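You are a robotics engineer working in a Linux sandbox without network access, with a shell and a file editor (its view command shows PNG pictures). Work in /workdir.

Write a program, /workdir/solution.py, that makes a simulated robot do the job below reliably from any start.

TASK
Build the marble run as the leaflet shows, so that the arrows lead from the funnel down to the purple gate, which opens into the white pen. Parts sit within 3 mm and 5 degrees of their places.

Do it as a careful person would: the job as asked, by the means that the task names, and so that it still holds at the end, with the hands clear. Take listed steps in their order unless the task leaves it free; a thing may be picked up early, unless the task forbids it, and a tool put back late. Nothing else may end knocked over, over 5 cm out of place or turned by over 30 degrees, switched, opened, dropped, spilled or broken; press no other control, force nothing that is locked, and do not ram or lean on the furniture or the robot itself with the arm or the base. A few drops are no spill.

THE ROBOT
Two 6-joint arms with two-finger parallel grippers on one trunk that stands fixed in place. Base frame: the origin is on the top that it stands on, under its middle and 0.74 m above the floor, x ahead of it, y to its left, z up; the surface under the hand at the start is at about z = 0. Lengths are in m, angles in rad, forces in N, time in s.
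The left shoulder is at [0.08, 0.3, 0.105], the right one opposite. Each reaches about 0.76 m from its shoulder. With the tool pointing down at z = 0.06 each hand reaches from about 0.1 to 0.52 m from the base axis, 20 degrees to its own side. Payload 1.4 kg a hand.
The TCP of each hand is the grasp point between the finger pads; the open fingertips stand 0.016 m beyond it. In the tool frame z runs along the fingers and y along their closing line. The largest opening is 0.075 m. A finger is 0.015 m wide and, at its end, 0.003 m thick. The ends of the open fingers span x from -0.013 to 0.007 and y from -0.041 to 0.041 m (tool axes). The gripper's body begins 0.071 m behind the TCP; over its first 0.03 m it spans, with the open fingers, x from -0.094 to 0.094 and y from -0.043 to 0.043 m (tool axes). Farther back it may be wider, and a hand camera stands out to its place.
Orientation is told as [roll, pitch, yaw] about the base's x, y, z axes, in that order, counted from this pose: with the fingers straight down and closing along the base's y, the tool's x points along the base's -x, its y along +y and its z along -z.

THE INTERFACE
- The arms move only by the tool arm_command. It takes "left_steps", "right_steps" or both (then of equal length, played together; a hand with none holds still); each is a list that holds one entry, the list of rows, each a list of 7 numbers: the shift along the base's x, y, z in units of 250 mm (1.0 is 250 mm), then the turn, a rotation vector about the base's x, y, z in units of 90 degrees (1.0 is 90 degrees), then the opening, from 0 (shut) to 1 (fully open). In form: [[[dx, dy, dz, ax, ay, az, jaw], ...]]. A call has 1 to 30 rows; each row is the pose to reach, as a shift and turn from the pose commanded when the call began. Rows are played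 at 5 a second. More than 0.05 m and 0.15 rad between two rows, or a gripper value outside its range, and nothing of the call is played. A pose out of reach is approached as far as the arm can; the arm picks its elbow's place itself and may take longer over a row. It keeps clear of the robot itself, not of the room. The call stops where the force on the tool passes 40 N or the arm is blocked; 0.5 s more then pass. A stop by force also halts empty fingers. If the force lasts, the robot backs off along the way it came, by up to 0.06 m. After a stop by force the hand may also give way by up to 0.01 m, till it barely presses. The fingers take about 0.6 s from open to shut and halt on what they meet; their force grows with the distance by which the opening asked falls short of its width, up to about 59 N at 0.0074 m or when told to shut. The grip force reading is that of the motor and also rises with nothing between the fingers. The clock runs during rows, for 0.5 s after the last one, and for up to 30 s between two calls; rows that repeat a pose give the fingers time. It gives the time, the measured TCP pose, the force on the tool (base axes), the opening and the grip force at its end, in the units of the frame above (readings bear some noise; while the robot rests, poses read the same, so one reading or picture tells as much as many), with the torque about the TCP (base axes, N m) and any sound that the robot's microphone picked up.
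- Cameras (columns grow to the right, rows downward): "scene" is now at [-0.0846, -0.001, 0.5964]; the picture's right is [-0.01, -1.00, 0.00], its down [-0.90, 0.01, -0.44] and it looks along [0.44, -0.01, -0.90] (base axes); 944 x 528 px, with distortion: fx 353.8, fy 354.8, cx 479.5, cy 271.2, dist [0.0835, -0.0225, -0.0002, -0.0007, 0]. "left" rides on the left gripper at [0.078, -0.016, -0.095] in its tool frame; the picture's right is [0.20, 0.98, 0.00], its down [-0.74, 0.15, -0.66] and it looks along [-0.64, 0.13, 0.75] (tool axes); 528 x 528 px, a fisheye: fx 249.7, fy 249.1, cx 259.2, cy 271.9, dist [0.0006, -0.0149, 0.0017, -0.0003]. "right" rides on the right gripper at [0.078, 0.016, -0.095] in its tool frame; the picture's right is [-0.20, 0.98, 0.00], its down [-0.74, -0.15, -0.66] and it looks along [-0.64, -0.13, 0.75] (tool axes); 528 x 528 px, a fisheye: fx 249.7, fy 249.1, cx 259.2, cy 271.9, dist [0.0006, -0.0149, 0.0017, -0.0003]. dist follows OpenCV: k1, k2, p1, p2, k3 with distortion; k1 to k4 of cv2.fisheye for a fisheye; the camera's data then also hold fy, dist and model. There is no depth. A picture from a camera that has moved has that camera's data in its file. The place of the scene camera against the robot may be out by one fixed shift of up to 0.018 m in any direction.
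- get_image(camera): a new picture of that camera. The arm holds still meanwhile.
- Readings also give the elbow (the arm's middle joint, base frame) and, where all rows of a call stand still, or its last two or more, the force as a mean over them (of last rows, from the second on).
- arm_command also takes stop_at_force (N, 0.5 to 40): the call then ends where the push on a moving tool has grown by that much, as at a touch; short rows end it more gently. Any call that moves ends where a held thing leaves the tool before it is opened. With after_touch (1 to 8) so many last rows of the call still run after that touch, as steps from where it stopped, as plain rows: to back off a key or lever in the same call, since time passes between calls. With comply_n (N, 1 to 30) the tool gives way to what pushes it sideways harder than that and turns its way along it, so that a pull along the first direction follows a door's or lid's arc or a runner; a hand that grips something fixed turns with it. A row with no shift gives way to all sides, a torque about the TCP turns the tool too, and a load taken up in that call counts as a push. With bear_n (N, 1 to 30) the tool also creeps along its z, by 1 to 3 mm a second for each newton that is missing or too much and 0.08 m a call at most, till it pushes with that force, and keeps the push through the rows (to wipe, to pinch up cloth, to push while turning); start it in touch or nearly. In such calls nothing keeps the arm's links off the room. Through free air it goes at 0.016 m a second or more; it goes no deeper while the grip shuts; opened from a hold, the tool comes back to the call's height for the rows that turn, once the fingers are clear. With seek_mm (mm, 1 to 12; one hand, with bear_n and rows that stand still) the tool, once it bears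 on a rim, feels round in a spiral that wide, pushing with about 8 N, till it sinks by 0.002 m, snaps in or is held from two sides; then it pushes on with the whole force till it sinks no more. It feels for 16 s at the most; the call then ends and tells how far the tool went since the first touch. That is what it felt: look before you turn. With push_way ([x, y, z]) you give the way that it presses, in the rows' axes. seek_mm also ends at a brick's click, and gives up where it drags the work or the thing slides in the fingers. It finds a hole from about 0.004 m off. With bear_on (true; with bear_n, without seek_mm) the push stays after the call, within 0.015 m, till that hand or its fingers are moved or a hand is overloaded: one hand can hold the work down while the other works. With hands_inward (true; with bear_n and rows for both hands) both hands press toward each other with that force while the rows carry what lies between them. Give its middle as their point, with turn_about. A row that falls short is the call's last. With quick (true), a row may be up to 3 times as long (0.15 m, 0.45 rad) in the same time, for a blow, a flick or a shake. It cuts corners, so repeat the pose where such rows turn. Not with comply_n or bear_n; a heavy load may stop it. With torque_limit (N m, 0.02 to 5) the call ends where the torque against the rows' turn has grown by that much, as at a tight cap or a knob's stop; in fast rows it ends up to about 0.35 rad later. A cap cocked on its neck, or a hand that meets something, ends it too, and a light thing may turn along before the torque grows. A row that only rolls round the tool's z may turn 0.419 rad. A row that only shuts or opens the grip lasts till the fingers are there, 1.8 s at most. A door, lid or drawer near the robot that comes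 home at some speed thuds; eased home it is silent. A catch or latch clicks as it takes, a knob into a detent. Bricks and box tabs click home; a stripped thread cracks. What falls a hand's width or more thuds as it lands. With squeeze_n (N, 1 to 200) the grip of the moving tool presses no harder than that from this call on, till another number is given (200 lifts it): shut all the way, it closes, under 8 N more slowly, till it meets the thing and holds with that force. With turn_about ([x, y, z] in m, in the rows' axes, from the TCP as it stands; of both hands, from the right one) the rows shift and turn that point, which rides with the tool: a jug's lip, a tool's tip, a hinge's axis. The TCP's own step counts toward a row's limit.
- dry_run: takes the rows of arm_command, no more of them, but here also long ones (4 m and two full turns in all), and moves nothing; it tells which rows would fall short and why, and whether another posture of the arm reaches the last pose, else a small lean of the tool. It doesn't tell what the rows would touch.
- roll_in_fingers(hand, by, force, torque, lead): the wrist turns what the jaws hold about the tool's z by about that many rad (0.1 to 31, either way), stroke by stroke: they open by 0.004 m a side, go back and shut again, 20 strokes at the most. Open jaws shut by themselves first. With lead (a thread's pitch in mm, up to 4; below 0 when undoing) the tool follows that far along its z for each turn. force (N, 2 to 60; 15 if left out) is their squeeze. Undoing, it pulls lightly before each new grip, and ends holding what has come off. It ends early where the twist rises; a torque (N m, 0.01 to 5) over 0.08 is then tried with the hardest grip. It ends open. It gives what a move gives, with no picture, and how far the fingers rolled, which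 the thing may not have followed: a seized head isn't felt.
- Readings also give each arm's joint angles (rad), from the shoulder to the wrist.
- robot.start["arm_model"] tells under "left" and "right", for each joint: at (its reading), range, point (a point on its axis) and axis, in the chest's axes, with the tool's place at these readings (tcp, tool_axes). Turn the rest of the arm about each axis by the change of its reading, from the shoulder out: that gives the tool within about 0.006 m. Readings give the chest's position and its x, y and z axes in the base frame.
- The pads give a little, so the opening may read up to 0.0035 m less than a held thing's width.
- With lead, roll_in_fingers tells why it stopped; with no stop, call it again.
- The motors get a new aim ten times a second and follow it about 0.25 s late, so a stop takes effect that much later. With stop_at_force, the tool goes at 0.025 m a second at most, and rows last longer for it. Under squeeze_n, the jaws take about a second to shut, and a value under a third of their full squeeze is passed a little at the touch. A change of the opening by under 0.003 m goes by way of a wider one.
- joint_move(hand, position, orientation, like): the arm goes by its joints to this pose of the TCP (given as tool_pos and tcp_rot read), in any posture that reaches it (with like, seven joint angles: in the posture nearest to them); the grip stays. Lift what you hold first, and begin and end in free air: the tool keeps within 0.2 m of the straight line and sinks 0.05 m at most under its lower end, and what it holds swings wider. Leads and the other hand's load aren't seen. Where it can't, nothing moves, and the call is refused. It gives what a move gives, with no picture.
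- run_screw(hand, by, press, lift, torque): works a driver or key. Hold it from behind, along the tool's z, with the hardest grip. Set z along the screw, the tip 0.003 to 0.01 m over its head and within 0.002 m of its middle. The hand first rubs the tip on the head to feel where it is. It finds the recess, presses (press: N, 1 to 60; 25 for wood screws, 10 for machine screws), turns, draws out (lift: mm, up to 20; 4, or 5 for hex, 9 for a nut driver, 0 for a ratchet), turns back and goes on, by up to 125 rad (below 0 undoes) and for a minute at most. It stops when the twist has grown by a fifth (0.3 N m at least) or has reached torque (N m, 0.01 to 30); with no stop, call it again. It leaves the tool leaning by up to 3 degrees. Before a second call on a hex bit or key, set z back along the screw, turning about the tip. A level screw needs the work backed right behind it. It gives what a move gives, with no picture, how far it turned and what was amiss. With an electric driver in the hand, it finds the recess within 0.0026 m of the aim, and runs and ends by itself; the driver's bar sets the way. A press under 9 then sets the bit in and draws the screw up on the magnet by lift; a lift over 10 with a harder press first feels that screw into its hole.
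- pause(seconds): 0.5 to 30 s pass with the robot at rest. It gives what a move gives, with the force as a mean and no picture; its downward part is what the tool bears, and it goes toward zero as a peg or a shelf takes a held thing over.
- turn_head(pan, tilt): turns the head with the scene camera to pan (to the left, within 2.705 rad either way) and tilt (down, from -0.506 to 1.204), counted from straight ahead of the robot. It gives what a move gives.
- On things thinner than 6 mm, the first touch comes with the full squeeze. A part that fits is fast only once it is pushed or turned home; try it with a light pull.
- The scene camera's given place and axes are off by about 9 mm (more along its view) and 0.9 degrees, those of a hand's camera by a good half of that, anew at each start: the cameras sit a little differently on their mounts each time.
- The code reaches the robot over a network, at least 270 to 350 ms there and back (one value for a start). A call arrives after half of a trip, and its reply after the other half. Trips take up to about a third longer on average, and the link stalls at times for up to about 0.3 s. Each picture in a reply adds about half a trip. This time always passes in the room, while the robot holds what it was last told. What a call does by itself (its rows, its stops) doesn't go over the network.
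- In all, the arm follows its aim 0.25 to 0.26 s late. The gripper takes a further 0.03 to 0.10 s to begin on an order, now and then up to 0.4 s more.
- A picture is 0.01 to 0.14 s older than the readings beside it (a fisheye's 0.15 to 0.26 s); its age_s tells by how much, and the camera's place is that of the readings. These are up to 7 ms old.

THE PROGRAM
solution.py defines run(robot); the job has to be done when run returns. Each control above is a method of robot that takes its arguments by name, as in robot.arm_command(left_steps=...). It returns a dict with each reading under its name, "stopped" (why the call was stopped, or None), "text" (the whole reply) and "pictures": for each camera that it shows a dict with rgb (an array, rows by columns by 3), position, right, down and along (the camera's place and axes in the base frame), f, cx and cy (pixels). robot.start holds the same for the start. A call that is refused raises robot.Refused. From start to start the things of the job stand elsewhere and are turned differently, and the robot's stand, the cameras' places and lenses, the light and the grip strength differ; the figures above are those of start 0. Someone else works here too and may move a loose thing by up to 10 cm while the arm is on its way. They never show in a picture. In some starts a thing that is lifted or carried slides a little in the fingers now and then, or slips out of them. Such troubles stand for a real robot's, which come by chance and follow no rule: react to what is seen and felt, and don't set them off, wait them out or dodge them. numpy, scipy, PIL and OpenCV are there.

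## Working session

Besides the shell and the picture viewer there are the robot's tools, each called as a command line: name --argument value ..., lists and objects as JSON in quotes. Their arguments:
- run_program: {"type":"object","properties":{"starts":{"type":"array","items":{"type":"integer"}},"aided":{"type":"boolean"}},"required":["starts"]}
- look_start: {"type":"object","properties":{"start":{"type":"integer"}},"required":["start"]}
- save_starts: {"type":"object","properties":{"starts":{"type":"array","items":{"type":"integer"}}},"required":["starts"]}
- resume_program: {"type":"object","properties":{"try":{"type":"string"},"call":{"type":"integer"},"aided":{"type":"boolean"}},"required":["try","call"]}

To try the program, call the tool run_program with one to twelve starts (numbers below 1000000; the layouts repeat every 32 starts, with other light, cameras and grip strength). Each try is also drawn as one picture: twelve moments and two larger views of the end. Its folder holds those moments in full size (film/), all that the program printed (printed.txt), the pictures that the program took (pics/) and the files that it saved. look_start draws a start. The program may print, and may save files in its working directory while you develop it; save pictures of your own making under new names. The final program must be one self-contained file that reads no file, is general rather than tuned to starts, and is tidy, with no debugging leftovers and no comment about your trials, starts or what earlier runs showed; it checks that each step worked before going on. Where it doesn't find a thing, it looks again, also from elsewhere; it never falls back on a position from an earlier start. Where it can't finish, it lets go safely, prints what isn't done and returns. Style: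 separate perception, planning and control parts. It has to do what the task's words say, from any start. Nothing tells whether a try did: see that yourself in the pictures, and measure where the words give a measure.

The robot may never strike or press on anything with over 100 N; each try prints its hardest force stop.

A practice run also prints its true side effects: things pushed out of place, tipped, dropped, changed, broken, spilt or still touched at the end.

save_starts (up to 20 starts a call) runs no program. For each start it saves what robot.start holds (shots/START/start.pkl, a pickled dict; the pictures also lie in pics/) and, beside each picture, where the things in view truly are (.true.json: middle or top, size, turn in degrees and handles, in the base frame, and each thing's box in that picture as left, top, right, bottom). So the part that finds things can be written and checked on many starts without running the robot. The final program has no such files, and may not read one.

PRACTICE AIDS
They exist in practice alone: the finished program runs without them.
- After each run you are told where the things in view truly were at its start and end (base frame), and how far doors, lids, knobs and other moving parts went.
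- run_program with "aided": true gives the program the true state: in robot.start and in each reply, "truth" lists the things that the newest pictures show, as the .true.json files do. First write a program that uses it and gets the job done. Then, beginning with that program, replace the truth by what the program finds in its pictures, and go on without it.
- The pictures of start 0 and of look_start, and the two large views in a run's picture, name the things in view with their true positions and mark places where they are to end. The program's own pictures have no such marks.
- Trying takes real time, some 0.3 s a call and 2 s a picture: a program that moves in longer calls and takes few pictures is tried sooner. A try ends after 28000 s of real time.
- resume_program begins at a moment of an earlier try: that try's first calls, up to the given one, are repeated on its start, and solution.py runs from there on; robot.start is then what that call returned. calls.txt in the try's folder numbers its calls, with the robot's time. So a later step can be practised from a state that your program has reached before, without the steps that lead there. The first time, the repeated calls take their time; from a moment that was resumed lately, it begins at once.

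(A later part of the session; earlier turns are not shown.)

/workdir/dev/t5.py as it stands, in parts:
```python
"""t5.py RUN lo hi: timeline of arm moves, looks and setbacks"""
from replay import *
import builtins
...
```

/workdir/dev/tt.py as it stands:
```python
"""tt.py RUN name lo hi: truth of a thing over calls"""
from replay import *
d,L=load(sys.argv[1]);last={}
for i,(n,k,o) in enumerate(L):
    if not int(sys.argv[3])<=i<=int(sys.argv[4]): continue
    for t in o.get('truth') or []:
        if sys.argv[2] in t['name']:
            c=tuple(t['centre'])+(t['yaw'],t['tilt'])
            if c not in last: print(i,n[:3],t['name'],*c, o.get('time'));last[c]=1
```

run_program --starts '[26,27,28,29]' --aided true

```text
start 26: the program ran to its end; ended at 3311 s after 1319 calls; force stops 0; side effects: none; picture: runs/026_start26/film.png
truly, at the start (base frame, m): marble run board middle [0.386, -0.252, 0.016], turned -94.0 degrees; purple gate middle [0.215, -0.265, 0.025], turned 177.0 degrees; blue chute middle [0.156, -0.504, 0.025], turned 130.0 degrees; green chute middle [0.433, 0.033, 0.025], turned 116.0 degrees; yellow chute middle [0.449, -0.485, 0.025], turned -88.0 degrees; red chute middle [0.135, -0.098, 0.025], turned 78.0 degrees; tower tube middle [0.236, 0.012, 0.025], turned -81.0 degrees; tower tube middle [0.335, 0.073, 0.025], turned -1.0 degrees; tower tube middle [0.477, 0.221, 0.025], turned -136.0 degrees; tower tube middle [0.271, 0.175, 0.025], turned 57.0 degrees; tower tube middle [0.267, -0.665, 0.025], turned -33.0 degrees; tower tube middle [0.577, -0.722, 0.025], turned -108.0 degrees; marble funnel middle [0.317, -0.542, 0.021], turned 51.0 degrees; tower roof middle [0.374, 0.302, 0.021], turned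 54.0 degrees; tower roof middle [0.548, -0.565, 0.021], turned 118.0 degrees
truly, at the end (base frame, m): marble run board middle [0.386, -0.252, 0.016], turned -94.0 degrees; purple gate middle [0.329, -0.241, 0.046], turned -90.0 degrees; blue chute middle [0.394, -0.462, 0.042], turned 124.0 degrees; green chute middle [0.434, 0.034, 0.025], turned 117.0 degrees; yellow chute middle [0.45, -0.486, 0.025], turned -88.0 degrees; red chute middle [0.133, -0.096, 0.025], turned 77.0 degrees; tower tube middle [0.45, -0.179, 0.046], turned -134.0 degrees; tower tube middle [0.457, -0.074, 0.022], turned -23.0 degrees; tower tube middle [0.477, 0.221, 0.025], turned -136.0 degrees; tower tube middle [0.45, -0.179, 0.084], turned 3.0 degrees; tower tube middle [0.44, -0.314, 0.046], turned 23.0 degrees; tower tube middle [0.577, -0.722, 0.025], turned -108.0 degrees; marble funnel middle [0.317, -0.542, 0.021], turned 51.0 degrees; tower roof middle [0.374, 0.302, 0.021], turned 54.0 degrees; tower roof middle [0.548, -0.565, 0.021], turned 118.0 degrees
Setback: test drop of the gate at [ 0.28 -0.26  0.1 ] lean 69.
Setback: the gate is not in the fingers as it should be.
Setback: the gate is not turned right.
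Setback: the gate points another way than it seemed to.
Setback: test drop of the tube at [ 0.44 -0.04  0.12] lean 55.
Setback: test drop of the blue chute at [ 0.35 -0.43  0.14] lean 65.
Setback: the blue chute is not to be seen where it was.
Setback: no way to go on with the blue chute on B-C in storey 2.
Setback: no way to go on with the blue chute on B-C in storey 2.
Setback: no way to go on with the blue chute on B-C in storey 2.
Setback: no way to go on with the blue chute on B-C in storey 2.
Setback: no way to go on with the blue chute on B-C in storey 2.
Setback: no way to go on with the blue chute on B-C in storey 2.
Setback: no way to go on with the blue chute on B-C in storey 2.
Setback: no way to go on with the blue chute on B-C in storey 2.
Setback: no way to go on with the blue chute on B-C in storey 2.
Setback: no way to go on with the blue chute on B-C in storey 2.
Setback: no way to go on with the blue chute on B-C in storey 2.
Setback: no way to go on with the blue chute on B-C in storey 2.
Setback: no way to go on with the blue chute on B-C in storey 2.
Setback: no way to go on with the blue chute on B-C in storey 2.
Setback: no way to go on with the blue chute on B-C in storey 2.
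Setback: no way to go on with the blue chute on B-C in storey 2.
Setback: no way to go on with the blue chute on B-C in storey 2.
Setback: no way to go on with the blue chute on B-C in storey 2.
Setback: no way to go on with the blue chute on B-C in storey 2.
Setback: no way to go on with the blue chute on B-C in storey 2.
Setback: no way to go on with the blue chute on B-C in storey 2.
Setback: no way to go on with the blue chute on B-C in storey 2.
Setback: no way to go on with the blue chute on B-C in storey 2.
Not done: blue chute on B-C in storey 2, green chute on A-B in storey 3, tube on C in storey 3, yellow chute on C-A in storey 4, tube on B in storey 4, red chute on B-C in storey 5, tube on A in storey 5, roof on A in storey 6, roof on C in storey 6, funnel on B in storey 6
cpu 448

start 27: the program ran to its end; ended at 2721 s after 1323 calls; force stops 0; side effects: none; picture: runs/026_start27/film.png
truly, at the start (base frame, m): marble run board middle [0.324, -0.144, 0.016], turned 170.0 degrees; purple gate middle [0.156, -0.31, 0.025], turned 131.0 degrees; blue chute middle [0.401, -0.392, 0.025], turned 114.0 degrees; green chute middle [0.44, 0.133, 0.025], turned -95.0 degrees; yellow chute middle [0.545, -0.485, 0.025], turned 89.0 degrees; red chute middle [0.332, 0.101, 0.025], turned 90.0 degrees; tower tube middle [0.232, 0.063, 0.025], turned 67.0 degrees; tower tube middle [0.138, 0.166, 0.025], turned 51.0 degrees; tower tube middle [0.216, 0.312, 0.025], turned -41.0 degrees; tower tube middle [0.416, 0.287, 0.025], turned -165.0 degrees; tower tube middle [0.298, -0.303, 0.025], turned -6.0 degrees; tower tube middle [0.486, -0.633, 0.025], turned 27.0 degrees; marble funnel middle [0.225, -0.582, 0.021], turned -129.0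 degrees; tower roof middle [0.352, 0.413, 0.021], turned -140.0 degrees; tower roof middle [0.233, -0.393, 0.021], turned -43.0 degrees; marble run leaflet middle [0.614, -0.069, 0.133], turned -86.0 degrees
truly, at the end (base frame, m): marble run board middle [0.324, -0.144, 0.016], turned 170.0 degrees; purple gate middle [0.276, -0.072, 0.046], turned -111.0 degrees; blue chute middle [0.401, -0.392, 0.025], turned 114.0 degrees; green chute middle [0.44, 0.133, 0.025], turned -95.0 degrees; yellow chute middle [0.545, -0.485, 0.025], turned 89.0 degrees; red chute middle [0.332, 0.101, 0.025], turned 90.0 degrees; tower tube middle [0.389, -0.216, 0.046], turned 27.0 degrees; tower tube middle [0.138, 0.166, 0.025], turned 51.0 degrees; tower tube middle [0.216, 0.312, 0.025], turned -41.0 degrees; tower tube middle [0.416, 0.287, 0.025], turned -165.0 degrees; tower tube middle [0.257, -0.191, 0.046], turned 43.0 degrees; tower tube middle [0.486, -0.633, 0.025], turned 27.0 degrees; marble funnel middle [0.225, -0.582, 0.021], turned -129.0 degrees; tower roof middle [0.352, 0.413, 0.021], turned -140.0 degrees; tower roof middle [0.233, -0.393, 0.021], turned -43.0 degrees
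Setback: test drop of the gate at [ 0.24 -0.02  0.13] lean 70.
Setback: the gate is not to be seen where it was.
Setback: the gate is not to be seen where it was.
Setback: no way to go on with the gate on C in storey 1.
Setback: no way to go on with the gate on C in storey 1.
Setback: no way to go on with the gate on C in storey 1.
Setback: no way to go on with the gate on C in storey 1.
Setback: no way to go on with the gate on C in storey 1.
Setback: no way to go on with the gate on C in storey 1.
Setback: no way to go on with the gate on C in storey 1.
Setback: no way to go on with the gate on C in storey 1.
Setback: no way to go on with the gate on C in storey 1.
Setback: no way to go on with the gate on C in storey 1.
Setback: no way to go on with the gate on C in storey 1.
Setback: no way to go on with the gate on C in storey 1.
Setback: no way to go on with the gate on C in storey 1.
Setback: no way to go on with the gate on C in storey 1.
Setback: no way to go on with the gate on C in storey 1.
Setback: no way to go on with the gate on C in storey 1.
Setback: no way to go on with the gate on C in storey 1.
Setback: no way to go on with the gate on C in storey 1.
Setback: no way to go on with the gate on C in storey 1.
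Setback: no way to go on with the gate on C in storey 1.
Setback: no way to go on with the gate on C in storey 1.
Setback: no way to go on with the gate on C in storey 1.
Setback: no way to go on with the gate on C in storey 1.
Setback: no way to go on with the gate on C in storey 1.
Setback: no way to go on with the gate on C in storey 1.
Setback: no way to go on with the gate on C in storey 1.
Setback: no way to go on with the gate on C in storey 1.
Not done: gate on C in storey 1, blue chute on B-C in storey 2, tube on A in storey 2, green chute on A-B in storey 3, tube on C in storey 3, yellow chute on C-A in storey 4, tube on B in storey 4, red chute on B-C in storey 5, tube on A in storey 5, roof on A in storey 6, roof on C in storey 6, funnel on B in storey 6
cpu 321

start 28: the program ran to its end; ended at 1536 s after 692 calls; force stops 0; side effects: none; picture: runs/026_start28/film.png
truly, at the start (base frame, m): marble run board middle [0.379, 0.062, 0.016], turned -104.0 degrees; purple gate middle [0.245, -0.173, 0.025], turned -16.0 degrees; blue chute middle [0.373, -0.226, 0.025], turned 96.0 degrees; green chute middle [0.445, 0.33, 0.025], turned -87.0 degrees; yellow chute middle [0.467, -0.188, 0.025], turned -86.0 degrees; red chute middle [0.363, 0.38, 0.025], turned 84.0 degrees; tower tube middle [0.219, 0.294, 0.025], turned 152.0 degrees; tower tube middle [0.298, 0.62, 0.025], turned -105.0 degrees; tower tube middle [0.543, 0.341, 0.025], turned 46.0 degrees; tower tube middle [0.284, 0.46, 0.025], turned -158.0 degrees; tower tube middle [0.108, 0.046, 0.025], turned 133.0 degrees; tower tube middle [0.221, -0.351, 0.025], turned -91.0 degrees; marble funnel middle [0.572, -0.417, 0.021], turned -74.0 degrees; tower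 roof middle [0.124, 0.419, 0.021], turned 40.0 degrees; tower roof middle [0.541, -0.332, 0.021], turned -119.0 degrees; marble middle [0.629, -0.28, 0.012], turned -90.0 degrees
truly, at the end (base frame, m): marble run board middle [0.379, 0.062, 0.016], turned -104.0 degrees; purple gate middle [0.323, 0.083, 0.046], turned -103.0 degrees; blue chute middle [0.373, 0.039, 0.084], turned 136.0 degrees; green chute middle [0.438, 0.058, 0.122], turned -104.0 degrees; yellow chute middle [0.39, 0.105, 0.16], turned 16.0 degrees; red chute middle [0.373, 0.04, 0.198], turned 136.0 degrees; tower tube middle [0.455, 0.124, 0.198], turned -3.0 degrees; tower tube middle [0.454, 0.123, 0.046], turned 180.0 degrees; tower tube middle [0.324, 0.087, 0.122], turned 61.0 degrees; tower tube middle [0.421, -0.008, 0.046], turned 127.0 degrees; tower tube middle [0.455, 0.123, 0.084], turned 178.0 degrees; tower tube middle [0.421, -0.007, 0.16], turned -91.0 degrees; marble funnel middle [0.421, -0.007, 0.232], turned -13.0 degrees; tower roof middle [0.455, 0.124, 0.232], turned 9.0 degrees; tower roof middle [0.324, 0.087, 0.232], turned -51.0 degrees
Setback: test drop of the gate at [ 0.28 -0.1   0.12] lean 55.
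Setback: the gate is not to be seen where it was.
The gate is no longer where it was.
Setback: the gate is not turned right.
Setback: test drop of the blue chute at [ 0.39 -0.17  0.1 ] lean 65.
Setback: test drop of the tube at [0.27 0.26 0.1 ] lean 61.
Setback: the green chute points another way than it seemed to.
Setback: the green chute points another way than it seemed to.
Setback: test drop of the roof at [ 0.56 -0.25  0.15] lean 5.
The marble run is built.
cpu 256

start 29: the program ran to its end; ended at 1587 s after 762 calls; force stops 0; side effects: none; picture: runs/026_start29/film.png
truly, at the start (base frame, m): marble run board middle [0.23, -0.093, 0.016], turned -170.0 degrees; purple gate middle [0.3, -0.262, 0.025], turned -174.0 degrees; blue chute middle [0.389, -0.326, 0.025], turned 96.0 degrees; green chute middle [0.459, 0.033, 0.025], turned -80.0 degrees; yellow chute middle [0.42, -0.562, 0.025], turned 87.0 degrees; red chute middle [0.343, 0.175, 0.025], turned 90.0 degrees; tower tube middle [0.234, 0.069, 0.025], turned 109.0 degrees; tower tube middle [0.265, 0.275, 0.025], turned 8.0 degrees; tower tube middle [0.12, 0.088, 0.025], turned 144.0 degrees; tower tube middle [0.302, 0.393, 0.025], turned 10.0 degrees; tower tube middle [0.464, -0.303, 0.025], turned 75.0 degrees; tower tube middle [0.257, -0.454, 0.025], turned -160.0 degrees; marble funnel middle [0.517, -0.441, 0.021], turned -93.0 degrees; tower roof middle [0.567, 0.237, 0.021], turned 13.0 degrees; tower roof middle [0.182, -0.573, 0.021], turned -139.0 degrees; marble run leaflet middle [0.624, -0.13, 0.133], turned -90.0 degrees
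truly, at the end (base frame, m): marble run board middle [0.23, -0.094, 0.016], turned -170.0 degrees; purple gate middle [0.226, -0.035, 0.046], turned -170.0 degrees; blue chute middle [0.206, -0.097, 0.084], turned 70.0 degrees; green chute middle [0.249, -0.149, 0.122], turned -170.0 degrees; yellow chute middle [0.272, -0.086, 0.16], turned -50.0 degrees; red chute middle [0.206, -0.098, 0.198], turned 70.0 degrees; tower tube middle [0.183, -0.161, 0.16], turned -86.0 degrees; tower tube middle [0.229, -0.034, 0.122], turned -70.0 degrees; tower tube middle [0.183, -0.161, 0.046], turned 102.0 degrees; tower tube middle [0.315, -0.138, 0.198], turned -62.0 degrees; marble funnel middle [0.182, -0.162, 0.232], turned -37.0 degrees; tower roof middle [0.625, 0.101, 0.015], turned 111.0 degrees; tower roof middle [0.229, -0.035, 0.232], turned -24.0 degrees
Setback: test drop of the gate at [ 0.33 -0.13  0.13] lean 69.
Setback: test drop of the tube at [ 0.28 -0.28  0.14] lean 66.
Setback: the gate is not turned right.
Setback: the right arm stopped short: stopped in row 5 (right hand): the held thing left the tool; the commanded pose is now the measured one.
Setback: test drop of the blue chute at [ 0.4  -0.17  0.23] lean 28.
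Setback: the green chute has slipped out of the fingers.
Setback: the right arm stopped short: stopped in row 1 (right hand): the held thing left the tool; the commanded pose is now the measured one.
Setback: the green chute is not in the fingers as it should be.
Setback: the fingers did not get around the tube.
Setback: test drop of the roof at [0.53 0.1  0.13] lean 59.
Setback: the roof is not to be seen where it was.
Setback: the roof is not to be seen where it was.
Setback: the roof is not to be seen where it was.
Setback: the roof is not to be seen where it was.
Setback: the roof is not to be seen where it was.
Setback: the roof is not to be seen where it was.
Setback: no way to go on with the roof on A in storey 6.
Setback: no way to go on with the roof on A in storey 6.
Setback: no way to go on with the roof on A in storey 6.
Setback: no way to go on with the roof on A in storey 6.
Setback: no way to go on with the roof on A in storey 6.
Setback: no way to go on with the roof on A in storey 6.
Setback: no way to go on with the roof on A in storey 6.
Setback: no way to go on with the roof on A in storey 6.
Setback: no way to go on with the roof on A in storey 6.
Setback: no way to go on with the roof on A in storey 6.
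Setback: no way to go on with the roof on A in storey 6.
Setback: no way to go on with the roof on A in storey 6.
Setback: no way to go on with the roof on A in storey 6.
Setback: no way to go on with the roof on A in storey 6.
Not done: roof on A in storey 6
cpu 228
```

```bash
cd /workdir/dev; sed -i 's/^from replay import \*$/from replay import *\nif os.environ.get("X"): exec(open("\/workdir\/dev\/"+os.environ["X"]).read())/' t5.py; export X=exp_slip.py; (python3 t5.py 26_27 0 260 -l -d > /tmp/t27.txt 2>&1 &); python3 t5.py 26_29 0 700 -l > /tmp/t29.txt 2>&1; grep -n -A45 "test drop" /tmp/t27.txt | cut -c1-160 | head -70; python3 tt.py 26_27 gate 0 300
```

```text
33:87 SETBACK test drop of the gate at [ 0.2 -0.   0.1] lean 70
34:Setback: test drop of the gate at [ 0.2 -0.   0.1] lean 70.
35-93   scene 16 
36-93   scene 17 
37-95   look look_at/close_look gat:0.31/140[ 6.8  2.2 -0.4]112 tub:0.98/152[ 3.9  1.2 -0.4]7
38-95 SETBACK the gate is not to be seen where it was
39-Setback: the gate is not to be seen where it was.
40-101   scene 16 
41-101   scene 17 
42-103   look look_at/close_look gat:0.29/144[ 6.6  2.5 -0.5]111 tub:0.98/150[ 3.9  1.2 -0.4]7
43-103 SETBACK the gate is not to be seen where it was
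44-Setback: the gate is not to be seen where it was.
45-109   scene 16 
46-112   scene 16 
47-114   scene 16 
48-116   scene 16 
49-120   scene 16 
50-125   look look_at/scout red:0.97/182[ 3.1  1.7 -0.6]0 boa:0.78/212[ 3.   1.1 -0. ]-0
51-127   look look_at/scout tub:0.98/115[ 3.7  1.6 -0.6]-51 red:0.94/184[ 3.1  1.8 -0.6]-0
52-129   look look_at/scout red:0.98/282[ 3.   1.8 -0.6]-0 gre:0.88/269[ 3.1  1.1 -0.6]180
53-131   look look_at/scout tub:0.99/145[ 2.6  1.1 -0.6]165 gre:0.92/285[ 3.   1.3 -0.6]180
54-133   look look_at/scout roo:1.00/58[ 3.2  0.7 -0.8]140 tub:0.87/104[ 2.6  1.1 -0.6]165
55-135   look look_at/scout 
56-138   look look_at/scout tub:0.98/149[ 2.9  1.8 -0.3]7 boa:0.92/240[ 2.8  1.3 -0. ]-0
57-140   look look_at/scout tub:1.00/130[ 2.9  1.8 -0.3]7 boa:0.78/236[2.8 1.4 0. ]-0
58-142   look look_at/scout boa:0.77/194[2.8 1.4 0. ]-0 tub:0.97/60[ 3.1  1.7 -0.5]-68
59-144   look look_at/scout tub:0.95/168[ 3.   1.7 -0.5]-68 blu:0.91/309[ 2.5  1.9 -0.6]0
60-146   look look_at/scout roo:1.00/33[ 2.6  1.3 -0.8]42 blu:0.95/262[ 2.6  1.9 -0.6]0
61-148   look look_at/scout roo:0.97/61[ 2.5  1.3 -0.8]42 fun:0.81/86[ 2.1  0.9 -0. ]129
62-149 SETBACK no way to go on with the gate on C in storey 1
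63-Setback: no way to go on with the gate on C in storey 1.
64-155   scene 16 
65-158   scene 16 
66-160   scene 16 
67-162   scene 16 
68-166   scene 16 
69-170   look look_at/scout red:0.97/176[ 2.9  2.1 -0.6]0 boa:0.78/216[2.9 1.6 0. ]-0
70-172   look look_at/scout tub:1.00/115[ 3.4  1.9 -0.6]-51 red:0.94/184[ 2.9  2.1 -0.6]0
71-174   look look_at/scout red:0.98/290[ 2.9  2.2 -0.6]0 gre:0.87/271[ 3.   1.5 -0.6]180
72-176   look look_at/scout tub:0.98/143[ 2.5  1.4 -0.6]165 gre:0.90/282[ 3.   1.5 -0.6]180
73-178   look look_at/scout roo:0.98/56[ 3.   1.  -0.8]140 tub:0.86/104[ 2.5  1.4 -0.6]165
74-180   look look_at/scout 
75-183   look look_at/scout tub:0.98/148[ 3.   2.  -0.4]7 boa:0.96/236[2.9 1.6 0. ]-0
76-185   look look_at/scout tub:1.00/132[ 3.   2.  -0.4]7 boa:0.80/243[2.9 1.6 0. ]-0
77-187   look look_at/scout boa:0.75/195[2.9 1.6 0. ]-0 tub:0.97/58[ 3.1  2.  -0.5]-68
78-189   look look_at/scout tub:0.96/168[ 3.1  2.  -0.5]-68 blu:0.91/306[ 2.7  2.1 -0.6]0
79-191   look look_at/scout roo:1.00/37[ 2.8  1.5 -0.8]42 blu:0.94/255[ 2.7  2.1 -0.6]0
0 sta purple gate 0.156 -0.31 0.025 131.0 0 0.0
59 arm purple gate 0.156 -0.31 0.039 131.0 0 137.5
61 arm purple gate 0.157 0.038 0.078 150.0 1 143.6
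63 arm purple gate 0.154 0.038 0.028 150.0 1 146.3
64 arm purple gate 0.154 0.039 0.025 150.0 1 148.1
66 arm purple gate 0.154 0.039 0.025 150.0 0 150.4
80 arm purple gate 0.153 0.042 0.078 150.0 1 186.8
82 arm purple gate 0.23 -0.022 0.119 154.0 3 189.6
83 arm purple gate 0.228 -0.031 0.132 155.0 70 192.8
84 arm purple gate 0.276 -0.072 0.046 -111.0 90 194.0
```

```bash
cd /workdir/dev; cat src/30_picture.py src/33_search.py
```

```text
# ======================================================================================
# Perception: pictures
# ======================================================================================

# Hue in degrees (rising, then falling flank) and saturation (rising, then falling flank).
COLOUR_RANGE = {
    "red": (-20, -10, 10, 14, 0.25, 0.40, 2.0, 3.0),
    "orange": (10, 14, 25, 28, 0.52, 0.64, 2.0, 3.0),
    "brown": (8, 13, 26, 30, 0.16, 0.27, 0.66, 0.76),
    "tan": (25, 29, 38, 41, 0.22, 0.33, 0.80, 1.10),
    "yellow": (35, 39, 50, 58, 0.42, 0.58, 2.0, 3.0),
    "green": (80, 100, 150, 170, 0.18, 0.32, 2.0, 3.0),
    "blue": (195, 210, 240, 249, 0.18, 0.32, 2.0, 3.0),
    "purple": (243, 252, 285, 300, 0.18, 0.32, 2.0, 3.0),
}
ANY_EDGE = 0.15  # the worth of a nearby edge whose colours do not suit, as under glare
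FISHEYE_RIM = 1.05
GAMMA = 2.2


def likeness(colour, rgb):
    """How well white-balanced values (the table is 1) match a named colour, from 0 to 1."""
    hsv = cv2.cvtColor(np.ascontiguousarray(rgb, np.float32).reshape(-1, 1, 3), cv2.COLOR_RGB2HSV)
    hue, saturation, value = np.moveaxis(hsv.reshape(rgb.shape), -1, 0)
    if colour in COLOUR_RANGE:
        h0, h1, h2, h3, s0, s1, s2, s3 = COLOUR_RANGE[colour]
        hue = (hue + 40) % 360 - 40
        return (ramp(hue, h0, h1) * ramp(hue, h3, h2) * ramp(saturation, s0, s1) * ramp(saturation, s3, s2)
                * ramp(value, 0.04, 0.10))
    if colour == "black":
        return ramp(value, 0.75, 0.55) * ramp(saturation * value, 0.22, 0.12)
    return ramp(saturation, 0.42, 0.26) * ramp(value, 0.25, 0.45)


class Picture:
    """A picture with its lens; pose is the camera's pose as reported."""

    def __init__(self, data):
        self.rgb = data["rgb"].astype(np.float32)
        self.light = None
        self.height, self.width = self.rgb.shape[:2]
        self.focal = np.array([data["f"], data["fy"]])
        self.centre = np.array([data["cx"], data["cy"]])
        self.dist = np.asarray(data["dist"], float)
        self.fisheye = data["model"] == "fisheye"
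        axes = np.column_stack([data["right"], data["down"], data["along"]])
        self.pose = frame(Rotation.from_matrix(axes).as_matrix(), data["position"])
        self._maps = {}

    def balance(self, white):
        self.rgb = self.rgb / np.float32(white)
        self.light = self.rgb ** GAMMA

    def project(self, points):
        """Pixels of points given in the camera's axes."""
        x, y, z = np.moveaxis(points, -1, 0)
        if self.fisheye:
            rho = np.hypot(x, y) + 1e-12
            theta = np.arctan2(rho, z)
            scale = theta * np.polyval(np.r_[self.dist[::-1], 1], theta * theta) / rho
            x, y = x * scale, y * scale
        else:
            k1, k2, p1, p2, k3 = self.dist
            x, y = x / np.maximum(z, 1e-3), y / np.maximum(z, 1e-3)
            r2 = np.minimum(x * x + y * y, 3.2)
            scale = 1 + r2 * (k1 + r2 * (k2 + r2 * k3))
            x, y = (x * scale + 2 * p1 * x * y + p2 * (r2 + 2 * x * x),
                    y * scale + 2 * p2 * x * y + p1 * (r2 + 2 * y * y))
        return np.stack([x, y], -1) * self.focal + self.centre

    def slopes(self, points):
        """Derivatives (n x 2 x 3) of the pixels by the points."""
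        steps = 1e-6 * np.eye(3)
        return np.swapaxes(self.project(points[:, None] + steps) - self.project(points)[:, None], 1, 2) / 1e-6

    def shows(self, points, margin=3):
        pixels = self.project(points)
        inside = (pixels > margin).all(-1) & (pixels < np.array([self.width, self.height]) - 1 - margin).all(-1)
        rim = FISHEYE_RIM - margin / self.focal[0] if self.fisheye else 1.1
        return inside & (points[..., 2] > np.cos(rim) * length(points))

    def sample(self, pixels, layer=None):
        """The picture, or a layer of its size, at pixels (any shape, then 2)."""
        layer = self.rgb if layer is None else layer
        flat = pixels.reshape(-1, 2).astype(np.float32)
        rows = np.pad(flat, ((0, -len(flat) % 1024 or 1024), (0, 0))).reshape(-1, 1024, 2)
        values = cv2.remap(layer, rows, None, cv2.INTER_LINEAR, borderMode=cv2.BORDER_REPLICATE)
        return values.reshape(-1, *layer.shape[2:])[:len(flat)].reshape(pixels.shape[:-1] + layer.shape[2:])

    def colour_map(self, colour):
        if colour not in self._maps:
            self._maps[colour] = likeness(colour, cv2.GaussianBlur(self.rgb, (0, 0), 0.7)).astype(np.float32)
        return self._maps[colour]


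def table_grey(values):
    """The table's colour, from values (n x 3) of which most show the table."""
    top = values.max(1)
    values = values[(top - values.min(1) <= 0.25 * top) & (top >= 0.45 * np.percentile(top, 90))]
    if len(values) < 20:
        return None
    low, high = np.percentile(values.sum(1), [40, 90])
    return np.median(values[(values.sum(1) >= low) & (values.sum(1) <= high)], 0)


def cast(bodies, rays):
    """Distance, colour and body index of what the rays of a camera meet first.

    bodies: (shape, pose in the camera's axes).
    """
    depth, colour, owner = np.full(len(rays), np.inf), np.zeros(len(rays), int), np.full(len(rays), -1)
    for index, (shape, pose) in enumerate(bodies):
        middle = pose[:3, :3] @ shape.middle + pose[:3, 3]
        along = rays @ middle
        near = np.flatnonzero((middle @ middle - along ** 2 < shape.reach ** 2) & (along > -shape.reach))
        if len(near):
            distance, met = shape.cast(inverse(pose)[:3, 3], rays[near] @ pose[:3, :3])
            first = distance < depth[near]
            depth[near[first]], colour[near[first]], owner[near[first]] = distance[first], met[first], index
    return depth, colour, owner


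@dataclass
class Outline:
    """Points on the colour borders that a set of bodies should show."""
    body: np.ndarray      # index of the body
    point: np.ndarray     # in that body's axes
    normal: np.ndarray    # in the picture, from the inner to the outer colour
    inner: np.ndarray
    outer: np.ndarray

    def __getitem__(self, keep):
        return Outline(*(column[keep] for column in vars(self).values()))

    def __len__(self):
        return len(self.body)

    def seen_from(self, poses):
        """The points in the camera's axes, for the bodies' poses in those axes."""
        poses = np.asarray(poses)[self.body]
        return np.einsum("nij,nj->ni", poses[:, :3, :3], self.point) + poses[:, :3, 3]


def outline(picture, bodies, wanted, spacing=3.0):
    """The visible colour borders of the wanted bodies, a point about every spacing pixels."""
    found = [(np.zeros(0, int), np.zeros((0, 3)), np.zeros((0, 3)), np.zeros((0, 3)))]
    for index in wanted:
        shape, pose = bodies[index]
        eye = inverse(pose)[:3, 3]
        points, tangents = shape.edges(eye)
        share = np.minimum(1, EDGE_SPACING * picture.focal[0] / length(points - eye) / spacing)
        keep = np.diff(np.floor(np.cumsum(share)), prepend=0) > 0
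        found.append((np.full(keep.sum(), index), points[keep], carry(pose, points[keep]),
                      tangents[keep] @ pose[:3, :3].T))
    body, point, spot, tangent = (np.concatenate(column) for column in zip(*found))
    keep = picture.shows(spot) & (length(np.cross(unit(spot), tangent)) > 0.2)
    keep[keep] = cast(bodies, unit(spot[keep]))[0] > length(spot[keep]) - 0.3 * MM
    body, point, spot, tangent = body[keep], point[keep], spot[keep], tangent[keep]
    across = unit(np.cross(spot, tangent))
    sides = np.concatenate([unit(unit(spot) + sign * 4e-4 * across) for sign in (-1, 1)])
    depth, colour, owner = (column.reshape(2, -1) for column in cast(bodies, sides))
    own = np.where(owner == body, np.abs(depth - length(spot)), np.inf)
    inner = np.where(own.max(0) < 3 * MM, colour.argmax(0), own.argmin(0))
    rows = np.arange(len(body))
    slopes = picture.slopes(spot)
    along = unit(np.einsum("nij,nj->ni", slopes, tangent))
    normal = np.c_[-along[:, 1], along[:, 0]]
    normal *= (np.sign(np.einsum("ni,nij,nj->n", normal, slopes, across)) * (1 - 2 * inner))[:, None]
    result = Outline(body, point, normal, colour[inner, rows], colour[1 - inner, rows])
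    return result[(own.min(0) < 6 * MM) & (result.inner != result.outer)]


def border_match(inner, outer, inside, outside):
    """How well the values on the two sides of a border suit the colours expected there."""
    brighter = (outside.sum(-1) - inside.sum(-1)) / (outside.sum(-1) + inside.sum(-1) + 0.05)
    if inner == "hole":
        return likeness(outer, outside) * ramp(brighter, 0.04, 0.16)
    if inner == "black":
        return likeness(inner, inside) * ramp(brighter, 0.05, 0.25)
    if inner in ("white", "cream") and outer in COLOUR_RANGE:
        return likeness(inner, inside) * likeness(outer, outside)
    if inner in ("white", "cream"):
        return likeness(inner, inside)
    own = likeness(inner, inside)
    return own * ramp(own - likeness(inner, outside), 0.1, 0.7)


def border_matches(borders, inside, outside):
    """border_match for each border point; the values' first axis runs over these points."""
    match = np.zeros(inside.shape[:-1])
    for inner, outer in set(zip(borders.inner, borders.outer)):
        rows = (borders.inner == inner) & (borders.outer == outer)
        match[rows] = border_match(COLOURS[inner], COLOURS[outer], inside[rows], outside[rows])
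    return match


def find_edges(picture, borders, pixels, spans):
    """Looks along each normal, spans pixels either way; gives the edge's offset and quality."""
    widest = int(np.ceil(spans.max()))
    steps = np.arange(-widest - 5, widest + 6)
    light = picture.sample(pixels[:, None] + steps[:, None] * borders.normal[:, None], picture.light)
    profile, grey = light ** (1 / GAMMA), light.mean(-1, keepdims=True)
    tones = np.concatenate([0.6 * grey, light - grey], -1)

    def at(values, shift):
        return values[:, 5 + shift:len(steps) - 5 + shift]

    before, here, after = (length(at(tones, shift + 1) - at(tones, shift - 1)) for shift in (-1, 0, 1))
    contrast = here / GAMMA / (0.02 + at(grey, -2) + at(grey, 2))[..., 0]
    away = at(steps[None], 0) / spans[:, None]
    near, deep = (border_matches(borders, at(profile, -depth), at(profile, 2)) for depth in (2, 5))
    match = np.maximum(np.maximum(near, 0.7 * deep), ANY_EDGE * (spans[:, None] < 4))
    quality = match * ramp(contrast, 0.008, 0.04) * ((here >= before) & (here > after) & (np.abs(away) <= 1))
    rows, best = np.arange(len(pixels)), (quality * np.sqrt(contrast) * np.exp(-0.5 * away ** 2)).argmax(1)
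    before, here, after = before[rows, best], here[rows, best], after[rows, best]
    fine = 0.5 * (after - before) / np.maximum(2 * here - before - after, 1e-6)
    return best - widest + np.clip(fine, -0.5, 0.5), quality[rows, best]


# ======================================================================================
# Perception: searching a picture for things
# ======================================================================================

CELL = 4 * MM


class Overhead:
    """A picture laid over a rectangle of the table; view is the base frame in the camera's axes."""

    def __init__(self, picture, view, x_range, y_range):
        self.picture, self.view = picture, view
        self.xs, self.ys = np.arange(*x_range, CELL), np.arange(*y_range, CELL)
        self._pixels = {}

    def sample(self, layer, height):
        """A layer of the picture at a height over the table; 0 where that is out of view."""
        level = round(height / CELL)
        if level not in self._pixels:
            grid = np.stack(np.broadcast_arrays(self.xs[:, None], self.ys, level * CELL), -1)
            points = grid @ self.view[:3, :3].T + self.view[:3, 3]
            self._pixels[level] = self.picture.project(points), self.picture.shows(points)
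        pixels, shown = self._pixels[level]
        return self.picture.sample(pixels, layer) * shown

    def peaks(self, score, least):
        """Cells of the local maxima, the best first."""
        score = cv2.GaussianBlur(score, (0, 0), 1.0)
        cells = np.argwhere((score >= cv2.dilate(score, np.ones((9, 9)))) & (score > least))
        return cells[np.argsort(-score[tuple(cells.T)])]


def slid(layer, shift):
    """The layer as read at a shift (x, y; m) from each cell."""
    matrix = np.float32([[1, 0, -shift[1] / CELL], [0, 1, -shift[0] / CELL]])
    return cv2.warpAffine(layer, matrix, layer.shape[::-1])


def colour_seeds(overhead, kind):
    """Poses at which the kind's probes fall on its colours, the best first."""
    probes = {colour: MM * np.array(points, float) for colour, points in kind.probes.items()}
    layers = {(colour, z): overhead.sample(overhead.picture.colour_map(colour), z)
              for colour, points in probes.items() for z in set(points[:, 2])}
    best = np.zeros((len(overhead.xs), len(overhead.ys)), np.float32)
    best_turn = np.zeros(best.shape)
    for turn in kind.search_turns:
        fills = [sum(slid(layers[colour, point[2]], point) for point in points @ axis_turn(2, turn).T) / len(points)
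                 for colour, points in probes.items()]
        fill = np.prod(fills, 0) ** (1 / len(fills))
        best_turn[fill > best] = turn
        best = np.maximum(best, fill)
    return [upright(overhead.xs[i], overhead.ys[j], 0, best_turn[i, j]) for i, j in overhead.peaks(best, 0.4)]


def rim_seeds(overhead, radius, height):
    """Poses at which a bright, colourless ring lies at that height, the best first."""
    picture = overhead.picture
    bright = overhead.sample(np.log(picture.rgb.min(-1) + 0.05), height)
    pale = overhead.sample(picture.colour_map("cream"), height)
    score = np.zeros_like(bright)
    for way in np.array(circle(1, 0) + [point @ axis_turn(2, np.pi / 8) for point in circle(1, 0)]):
        rim, inside, outside = (slid(bright, (radius + extra) * way) for extra in (0, -8 * MM, 8 * MM))
        score += slid(pale, radius * way) * (ramp(rim - inside, -0.02, 0.1) + ramp(rim - outside, -0.02, 0.1)) / 32
    return [upright(overhead.xs[i], overhead.ys[j]) for i, j in overhead.peaks(score, 0.35)]


def pale_seeds(overhead):
    """Poses at which something colourless stands out from the table, the best first."""
    bright = overhead.sample(np.log(overhead.picture.rgb.min(-1) + 0.05), 20 * MM)
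    pale = cv2.erode(overhead.sample(overhead.picture.colour_map("cream"), 20 * MM), np.ones((3, 3)))
    uneven = ramp(cv2.morphologyEx(bright, cv2.MORPH_GRADIENT, np.ones((3, 3))), 0.04, 0.15)
    return [upright(overhead.xs[i], overhead.ys[j]) for i, j in overhead.peaks(cv2.blur(pale * uneven, (13, 13)), 0.25)]


def polish(picture, view, kind, pose, others, plane=np.eye(3), turns=1):
    """Slides and turns a pose in the x-y plane of some axes to where the outline suits best.

    Gives the score there, the pose, and the score where it began.
    """
    first = None
    for step, count in ((3 * MM, 4), (1 * MM, 2)):
        body = kind.shape, view @ pose
        borders = outline(picture, [body] + others, [0])
        if len(borders) < max(10, 0.3 * len(outline(picture, [body], [0]))):
            return 0.0, pose, 0.0
        borders = borders[~np.isin(borders.inner, INK)]
        shifts = step * np.arange(-count, count + 1)
        plain = kind.round and abs(pose[:3, 2] @ plane[:, 2]) > 0.99
        x, y, turn = np.array(list(itertools.product(shifts, shifts, [0] if plain else step / 0.07 * np.arange(-turns, turns + 1)))).T
        middle = frame(plane, carry(pose, kind.shape.middle[None])[0])
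        trials = middle @ upright(x, y, 0, turn) @ inverse(middle) @ pose
        pixels = picture.project(np.swapaxes(carry(view @ trials, borders.point), 0, 1))
        side = max(1.3, 0.6 * step * picture.focal[0] / length(body[1][:3, 3])) * borders.normal[:, None]
        inside, outside = picture.sample(pixels - side), picture.sample(pixels + side)
        contrast = ramp(length(inside - outside) / (length(inside + outside) + 0.05), 0.005, 0.05)
        scores = (border_matches(borders, inside, outside) * contrast).mean(0)
        first = scores[len(scores) // 2] if first is None else first
        score, pose = scores.max(), trials[scores.argmax()]
    return score, pose, first


def table_edges(picture, view):
    """The y at which the grey table ends on the right and on the left, as far as is seen."""
    overhead = Overhead(picture, view, (0.0, 0.7), (-1.1, 1.1))
    red, green, blue = (overhead.sample(np.ascontiguousarray(picture.rgb[..., k]), 0) for k in range(3))
    top = np.max([red, green, blue], 0)
    tint = (top - np.min([red, green, blue], 0)) / (top + 1e-3)
    grey = ((tint < 0.07) & (top > 0.45)).sum(0) / np.maximum((top > 0.45).sum(0), 20)
    edges = []
    for side in (-1, 1):
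        beyond = np.flatnonzero(overhead.ys * side > 0.33)[::side]
        edges.append(overhead.ys[beyond[np.cumsum(grey[beyond] - 0.35).argmax()]])
    return tuple(edges)


def heading_scores(picture, kind, pose, others):
    """For each of the kind's headings, the area (mm^2) of the picture that agrees with it."""
    spacing = 1.25
    middle = carry(pose, np.array([[0, 0, 0.02]]))[0]
    across = np.linalg.svd(middle[None])[2][1:]
    grid = MM * np.array(list(itertools.product(np.arange(-34, 34, spacing), repeat=2)))
    points = middle + grid @ across
    points = points[picture.shows(points) & (cast(others, unit(points))[0] > length(middle))]
    own = np.array([np.isin(cast([(kind.shape, pose @ upright(0, 0, 0, turn))], unit(points))[1],
                            [COLOUR[kind.colour], COLOUR["hole"]]) for turn in kind.headings])
    if own.all(0).sum() < 50:
        return np.zeros(len(own))
    pixels = picture.project(points)
    light = picture.sample(pixels, picture.light)
    chroma = light - light.mean(1, keepdims=True)
    usual = np.median(chroma[own.all(0)], 0)
    share = np.clip(chroma @ usual / (usual @ usual + 1e-9), 0, 1.2)
    share *= ramp(picture.sample(pixels, picture.colour_map(kind.colour)), 0.0, 0.3)
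    return own @ (share - 0.5) * spacing ** 2
```

View /workdir/v/r95.jpg

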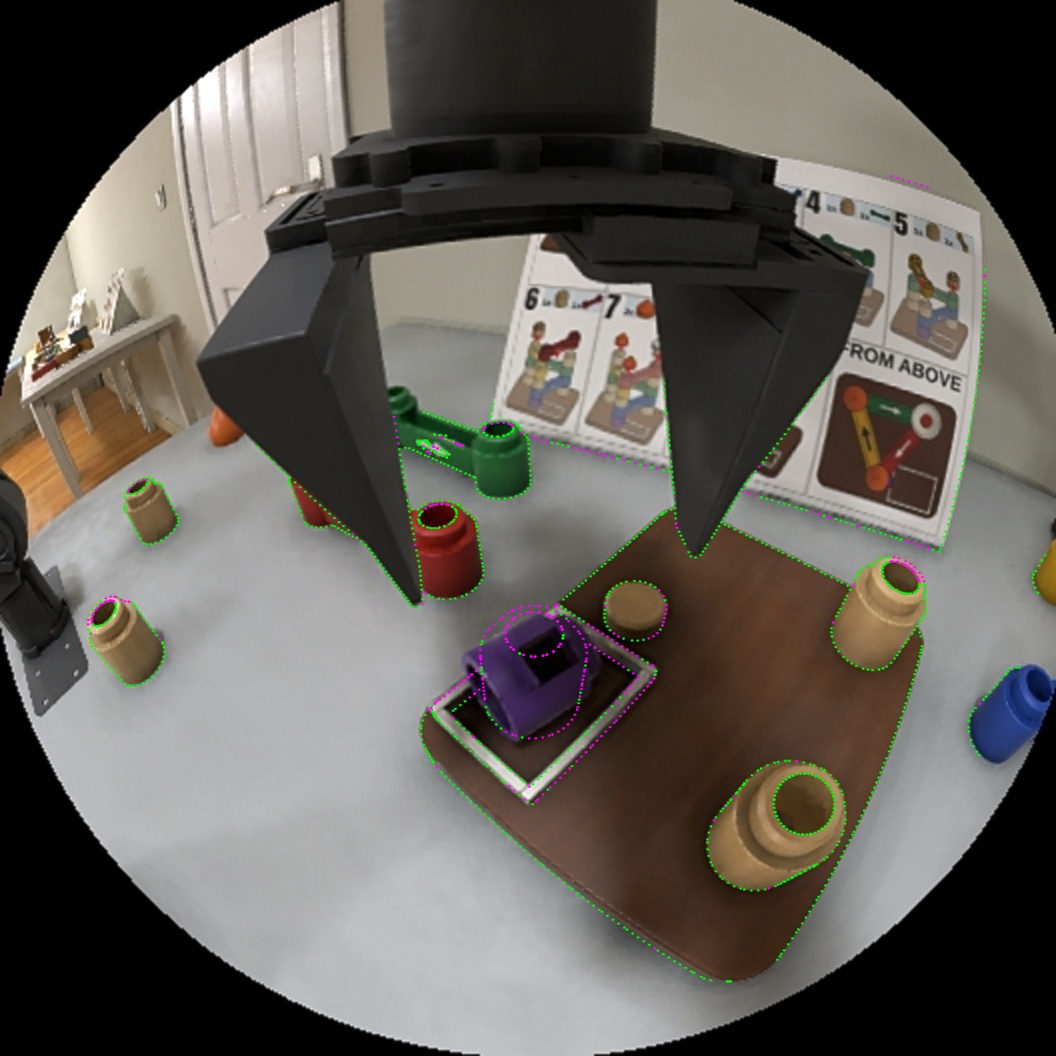

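```bash
cd /workdir/dev; grep -n -E "MOVE|SETBACK|end" /tmp/t29.txt | cut -c1-170; python3 tt.py 26_29 roof 400 800; python3 tt.py 26_26 blue 0 800 | tail -8
```

```text
5:12 MOVE right gate [ 307.3 -264.9   -0. ] -> gate on C in storey 1 tilt 10 cost 0.2
8:25 SETBACK test drop of the gate at [ 0.3 -0.1  0.1] lean 69
24:46 MOVE right tube [ 259.9 -458.6    0. ] -> tube on B in storey 1 tilt 0 cost 0.6
27:58 SETBACK test drop of the tube at [ 0.3 -0.3  0.1] lean 66
34:69 MOVE right tube [ 466.3 -306.8    0. ] -> tube on B in storey 1 tilt 10 cost 0.6
42:89 MOVE right tube [234.9  65.7   0. ] -> tube on A in storey 1 tilt 10 cost 0.6
50:111 MOVE right gate [ 362.6 -211.    21.9] -> None tilt 110 cost 19.6
56:131 MOVE left gate [183.4 102.6  21.9] -> None tilt 60 cost 2.7
59:135 MOVE left gate [182.9 105.3  21.9] -> None tilt 60 cost 2.7
65:153 MOVE left gate [230.1  95.5  -0. ] -> gate on C in storey 1 tilt 20 cost 0.4
80:179 SETBACK the gate is not turned right
83:185 MOVE right gate [239.6 -38.9  20.6] -> gate on C in storey 1 tilt 40 cost 2.0
98:213 MOVE right tube [129.8  83.2   0. ] -> tube on A in storey 2 tilt 20 cost 0.0
106:235 MOVE right blue chute [ 399.7 -331.5    0. ] -> blue chute on B-C in storey 2 tilt 10 cost 0.3
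108:243 SETBACK the right arm stopped short: stopped in row 5 (right hand): the held thing left the tool; the commanded pose is now the measured one
118:258 MOVE right blue chute [ 398.1 -330.8    0. ] -> blue chute on B-C in storey 2 tilt 10 cost 3.0
121:271 SETBACK test drop of the blue chute at [ 0.4 -0.2  0.2] lean 28
131:286 MOVE right blue chute [ 430.2 -175.8    0. ] -> blue chute on B-C in storey 2 tilt 10 cost 0.0
142:312 MOVE left tube [312.4 387.3   0. ] -> tube on C in storey 3 tilt 20 cost 0.0
150:332 MOVE right green chute [469.9  27.6  -0. ] -> green chute on A-B in storey 3 tilt 40 cost 1.0
152:341 SETBACK the green chute has slipped out of the fingers
154:344 SETBACK the right arm stopped short: stopped in row 1 (right hand): the held thing left the tool; the commanded pose is now the measured one
164:358 MOVE right green chute [458.4  23.8   0. ] -> green chute on A-B in storey 3 tilt 40 cost 3.6
167:366 SETBACK the green chute is not in the fingers as it should be
172:382 MOVE right green chute [ 400. -282.    0.] -> green chute on A-B in storey 3 tilt 20 cost 0.1
183:408 MOVE left tube [275.2 270.2   0. ] -> tube on B in storey 4 tilt 30 cost 0.5
192:431 MOVE right yellow chute [ 430.3 -567.1    0. ] -> [200. 160.   0.] tilt 20 cost 3.6
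198:452 MOVE left yellow chute [199.1 159.8   0. ] -> yellow chute on C-A in storey 4 tilt 30 cost 0.4
211:483 MOVE left red chute [352.9 169.9   0. ] -> red chute on B-C in storey 5 tilt 40 cost 1.4
221:510 MOVE right tube [ 117.8 -304.6   21.1] -> None tilt 70 cost 9.9
223:518 SETBACK the fingers did not get around the tube
226:525 MOVE right tube [ 118.5 -304.9   21.1] -> None tilt 70 cost 12.8
232:546 MOVE right tube [195.3 218.3   0. ] -> tube on A in storey 5 tilt 30 cost 0.3
240:568 MOVE left roof [577.5 232.2   0. ] -> roof on C in storey 6 tilt 40 cost 0.6
243:583 SETBACK test drop of the roof at [0.5 0.1 0.1] lean 59
250:591 SETBACK the roof is not to be seen where it was
255:599 SETBACK the roof is not to be seen where it was
260:607 SETBACK the roof is not to be seen where it was
265:615 SETBACK the roof is not to be seen where it was
272:623 SETBACK the roof is not to be seen where it was
278:631 SETBACK the roof is not to be seen where it was
286:650 MOVE right roof [ 190.8 -577.9   -0. ] -> roof on C in storey 6 tilt 40 cost 0.6
294:671 MOVE right funnel [ 526.6 -446.5    0. ] -> funnel on B in storey 6 tilt 40 cost 2.7
302:693 SETBACK no way to go on with the roof on A in storey 6
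305:698 SETBACK no way to go on with the roof on A in storey 6
307:end 
400 arm tower roof 0.567 0.237 0.021 13.0 0 850.5
400 arm tower roof 0.182 -0.573 0.021 -139.0 0 850.5
575 arm tower roof 0.567 0.238 0.022 14.0 0 1207.3
576 arm tower roof 0.567 0.238 0.072 13.0 1 1209.1
578 arm tower roof 0.519 0.111 0.14 -3.0 1 1211.9
579 arm tower roof 0.519 0.108 0.13 -14.0 59 1215.0
580 arm tower roof 0.624 0.098 0.017 115.0 126 1216.2
581 pau tower roof 0.625 0.101 0.015 111.0 127 1217.5
656 arm tower roof 0.182 -0.571 0.073 -139.0 0 1433.5
657 get tower roof 0.182 -0.571 0.074 -139.0 0 None
658 arm tower roof 0.23 -0.035 0.261 -23.0 1 1440.8
660 arm tower roof 0.229 -0.035 0.249 -23.0 1 1443.5
662 arm tower roof 0.229 -0.034 0.235 -23.0 0 1447.1
663 arm tower roof 0.229 -0.035 0.232 -23.0 0 1448.8
664 arm tower roof 0.229 -0.034 0.232 -23.0 0 1450.0
666 arm tower roof 0.23 -0.034 0.232 -23.0 0 1452.3
684 arm tower roof 0.229 -0.034 0.232 -24.0 0 1488.0
685 arm tower roof 0.229 -0.035 0.232 -24.0 0 1489.7
0 sta blue chute 0.156 -0.504 0.025 130.0 0 0.0
248 arm blue chute 0.156 -0.502 0.078 130.0 0 575.1
249 get blue chute 0.156 -0.502 0.079 130.0 0 None
250 arm blue chute 0.342 -0.436 0.149 138.0 11 578.8
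251 arm blue chute 0.34 -0.436 0.14 115.0 64 581.5
252 arm blue chute 0.394 -0.462 0.042 124.0 18 582.8
```

```bash
cd /workdir/dev; export X=exp_slip.py; (python3 t5.py 26_26 250 330 -l -d > /tmp/t26.txt 2>&1 ; mkdir -p /tmp/v26; mv ../v/r2[5-9]?.jpg ../v/r3[0-3]?.jpg /tmp/v26/ )& python3 t5.py 26_29 583 650 -l -d > /tmp/t29.txt 2>&1; wait; grep -v ^Setback /tmp/t26.txt | cut -c1-150 | tail -32 | head -22;  grep -v ^Setback /tmp/t29.txt | cut -c1-150 | tail -42 | head -16; cat tile.py
```

```text
167 SETBACK the gate is not turned right
176 SETBACK the gate points another way than it seemed to
231 SETBACK test drop of the tube at [ 0.4 -0.   0.1] lean 55
255 SETBACK test drop of the blue chute at [ 0.3 -0.4  0.1] lean 65
261   scene 16 
264   scene 16 
266   scene 16 
268   scene 16 
272   scene 16 
276   look look_at/scout gat:0.94/192[11.4 -0.6 -0.8]-2 boa:0.90/135[12.  -0.6  0. ]-0
276   look complete/scout gat:0.94/193[11.4 -0.7 -0.9]-3 boa:0.93/133[12.  -0.6  0. ]-0
280   look look_at/close_look blu:0.02/212 tub:0.90/100[ 9.8  0.2 -0.6]107
280 SETBACK the blue chute is not to be seen where it was
287   scene 16 
290   scene 16 
292   scene 16 
294   scene 16 
298   scene 16 
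302   look look_at/scout tub:1.00/118[12.3 -0.3 -0.6]-54 red:0.92/183[12.3 -0.7 -0.6]-0
304   look look_at/scout gre:0.82/260[11.1 -0.9 -0.6]-1 tub:0.87/45[12.5  0.4 -1.4]0
306   look look_at/scout tub:0.99/129[12.3 -0.5 -0.6]136 roo:0.96/54[12.3  0.2 -0.8]-52
308   look look_at/scout roo:1.00/20[12.3  0.1 -0.8]-52
341 SETBACK the green chute has slipped out of the fingers
344 SETBACK the right arm stopped short: stopped in row 1 (right hand): the held thing left the tool; the commanded pose is now the measured one
366 SETBACK the green chute is not in the fingers as it should be
518 SETBACK the fingers did not get around the tube
583 SETBACK test drop of the roof at [0.5 0.1 0.1] lean 59
589   scene 16 
589   scene 17 
591   look look_at/close_look gre:0.70/185[10.8 -5.3 -0.9]-0 tub:0.83/79[10.1 -4.7 -0.9]-9
591   look complete/examine gre:0.68/191[10.8 -5.3 -0.9]-0 tub:0.83/79[10.1 -4.7 -0.9]-9
591   look complete/disbelieve gre:0.70/188[10.8 -5.3 -0.9]-0 tub:0.83/79[10.1 -4.7 -0.9]-9
591 SETBACK the roof is not to be seen where it was
597   scene 16 
597   scene 17 
599   look look_at/close_look tub:0.94/69[10.1 -4.6 -0.8]-9 red:0.81/134[10.2 -4.5 -0.9]0
599 SETBACK the roof is not to be seen where it was
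605   scene 16 
import sys,cv2,numpy as np
# tile.py size cols n...
size,cols=int(sys.argv[1]),int(sys.argv[2]);ims=[]
for n in sys.argv[3:]:
    c=n.endswith('c');n=n.rstrip('c');im=cv2.imread(n if '/' in n else f'/workdir/v/r{n}.jpg');h,w=im.shape[:2]
    if '/pics/' in n and h==w: im=im[::-1,::-1]
    if c: im=im[h//5:h*4//5,w//5:w*4//5]
    im=cv2.resize(im,(size,size*h//w),interpolation=cv2.INTER_AREA if size<im.shape[1] else cv2.INTER_CUBIC);cv2.putText(im,n.split('/')[-1],(4,18),0,.6,(0,255,255),2);ims.append(im)
H=max(i.shape[0] for i in ims);ims=[np.pad(i,((0,H-i.shape[0]),(0,0),(0,0))) for i in ims]
while len(ims)%cols: ims.append(ims[0]*0)
cv2.imwrite('/workdir/v/a.jpg',np.vstack([np.hstack(ims[i:i+cols]) for i in range(0,len(ims),cols)]))
```

```bash
cd /workdir/dev; python3 tile.py 520 3 /tmp/v26/r276.jpg /tmp/v26/r280.jpg /tmp/v26/r261.jpg 591 599 589
```

```text
(no output)
```

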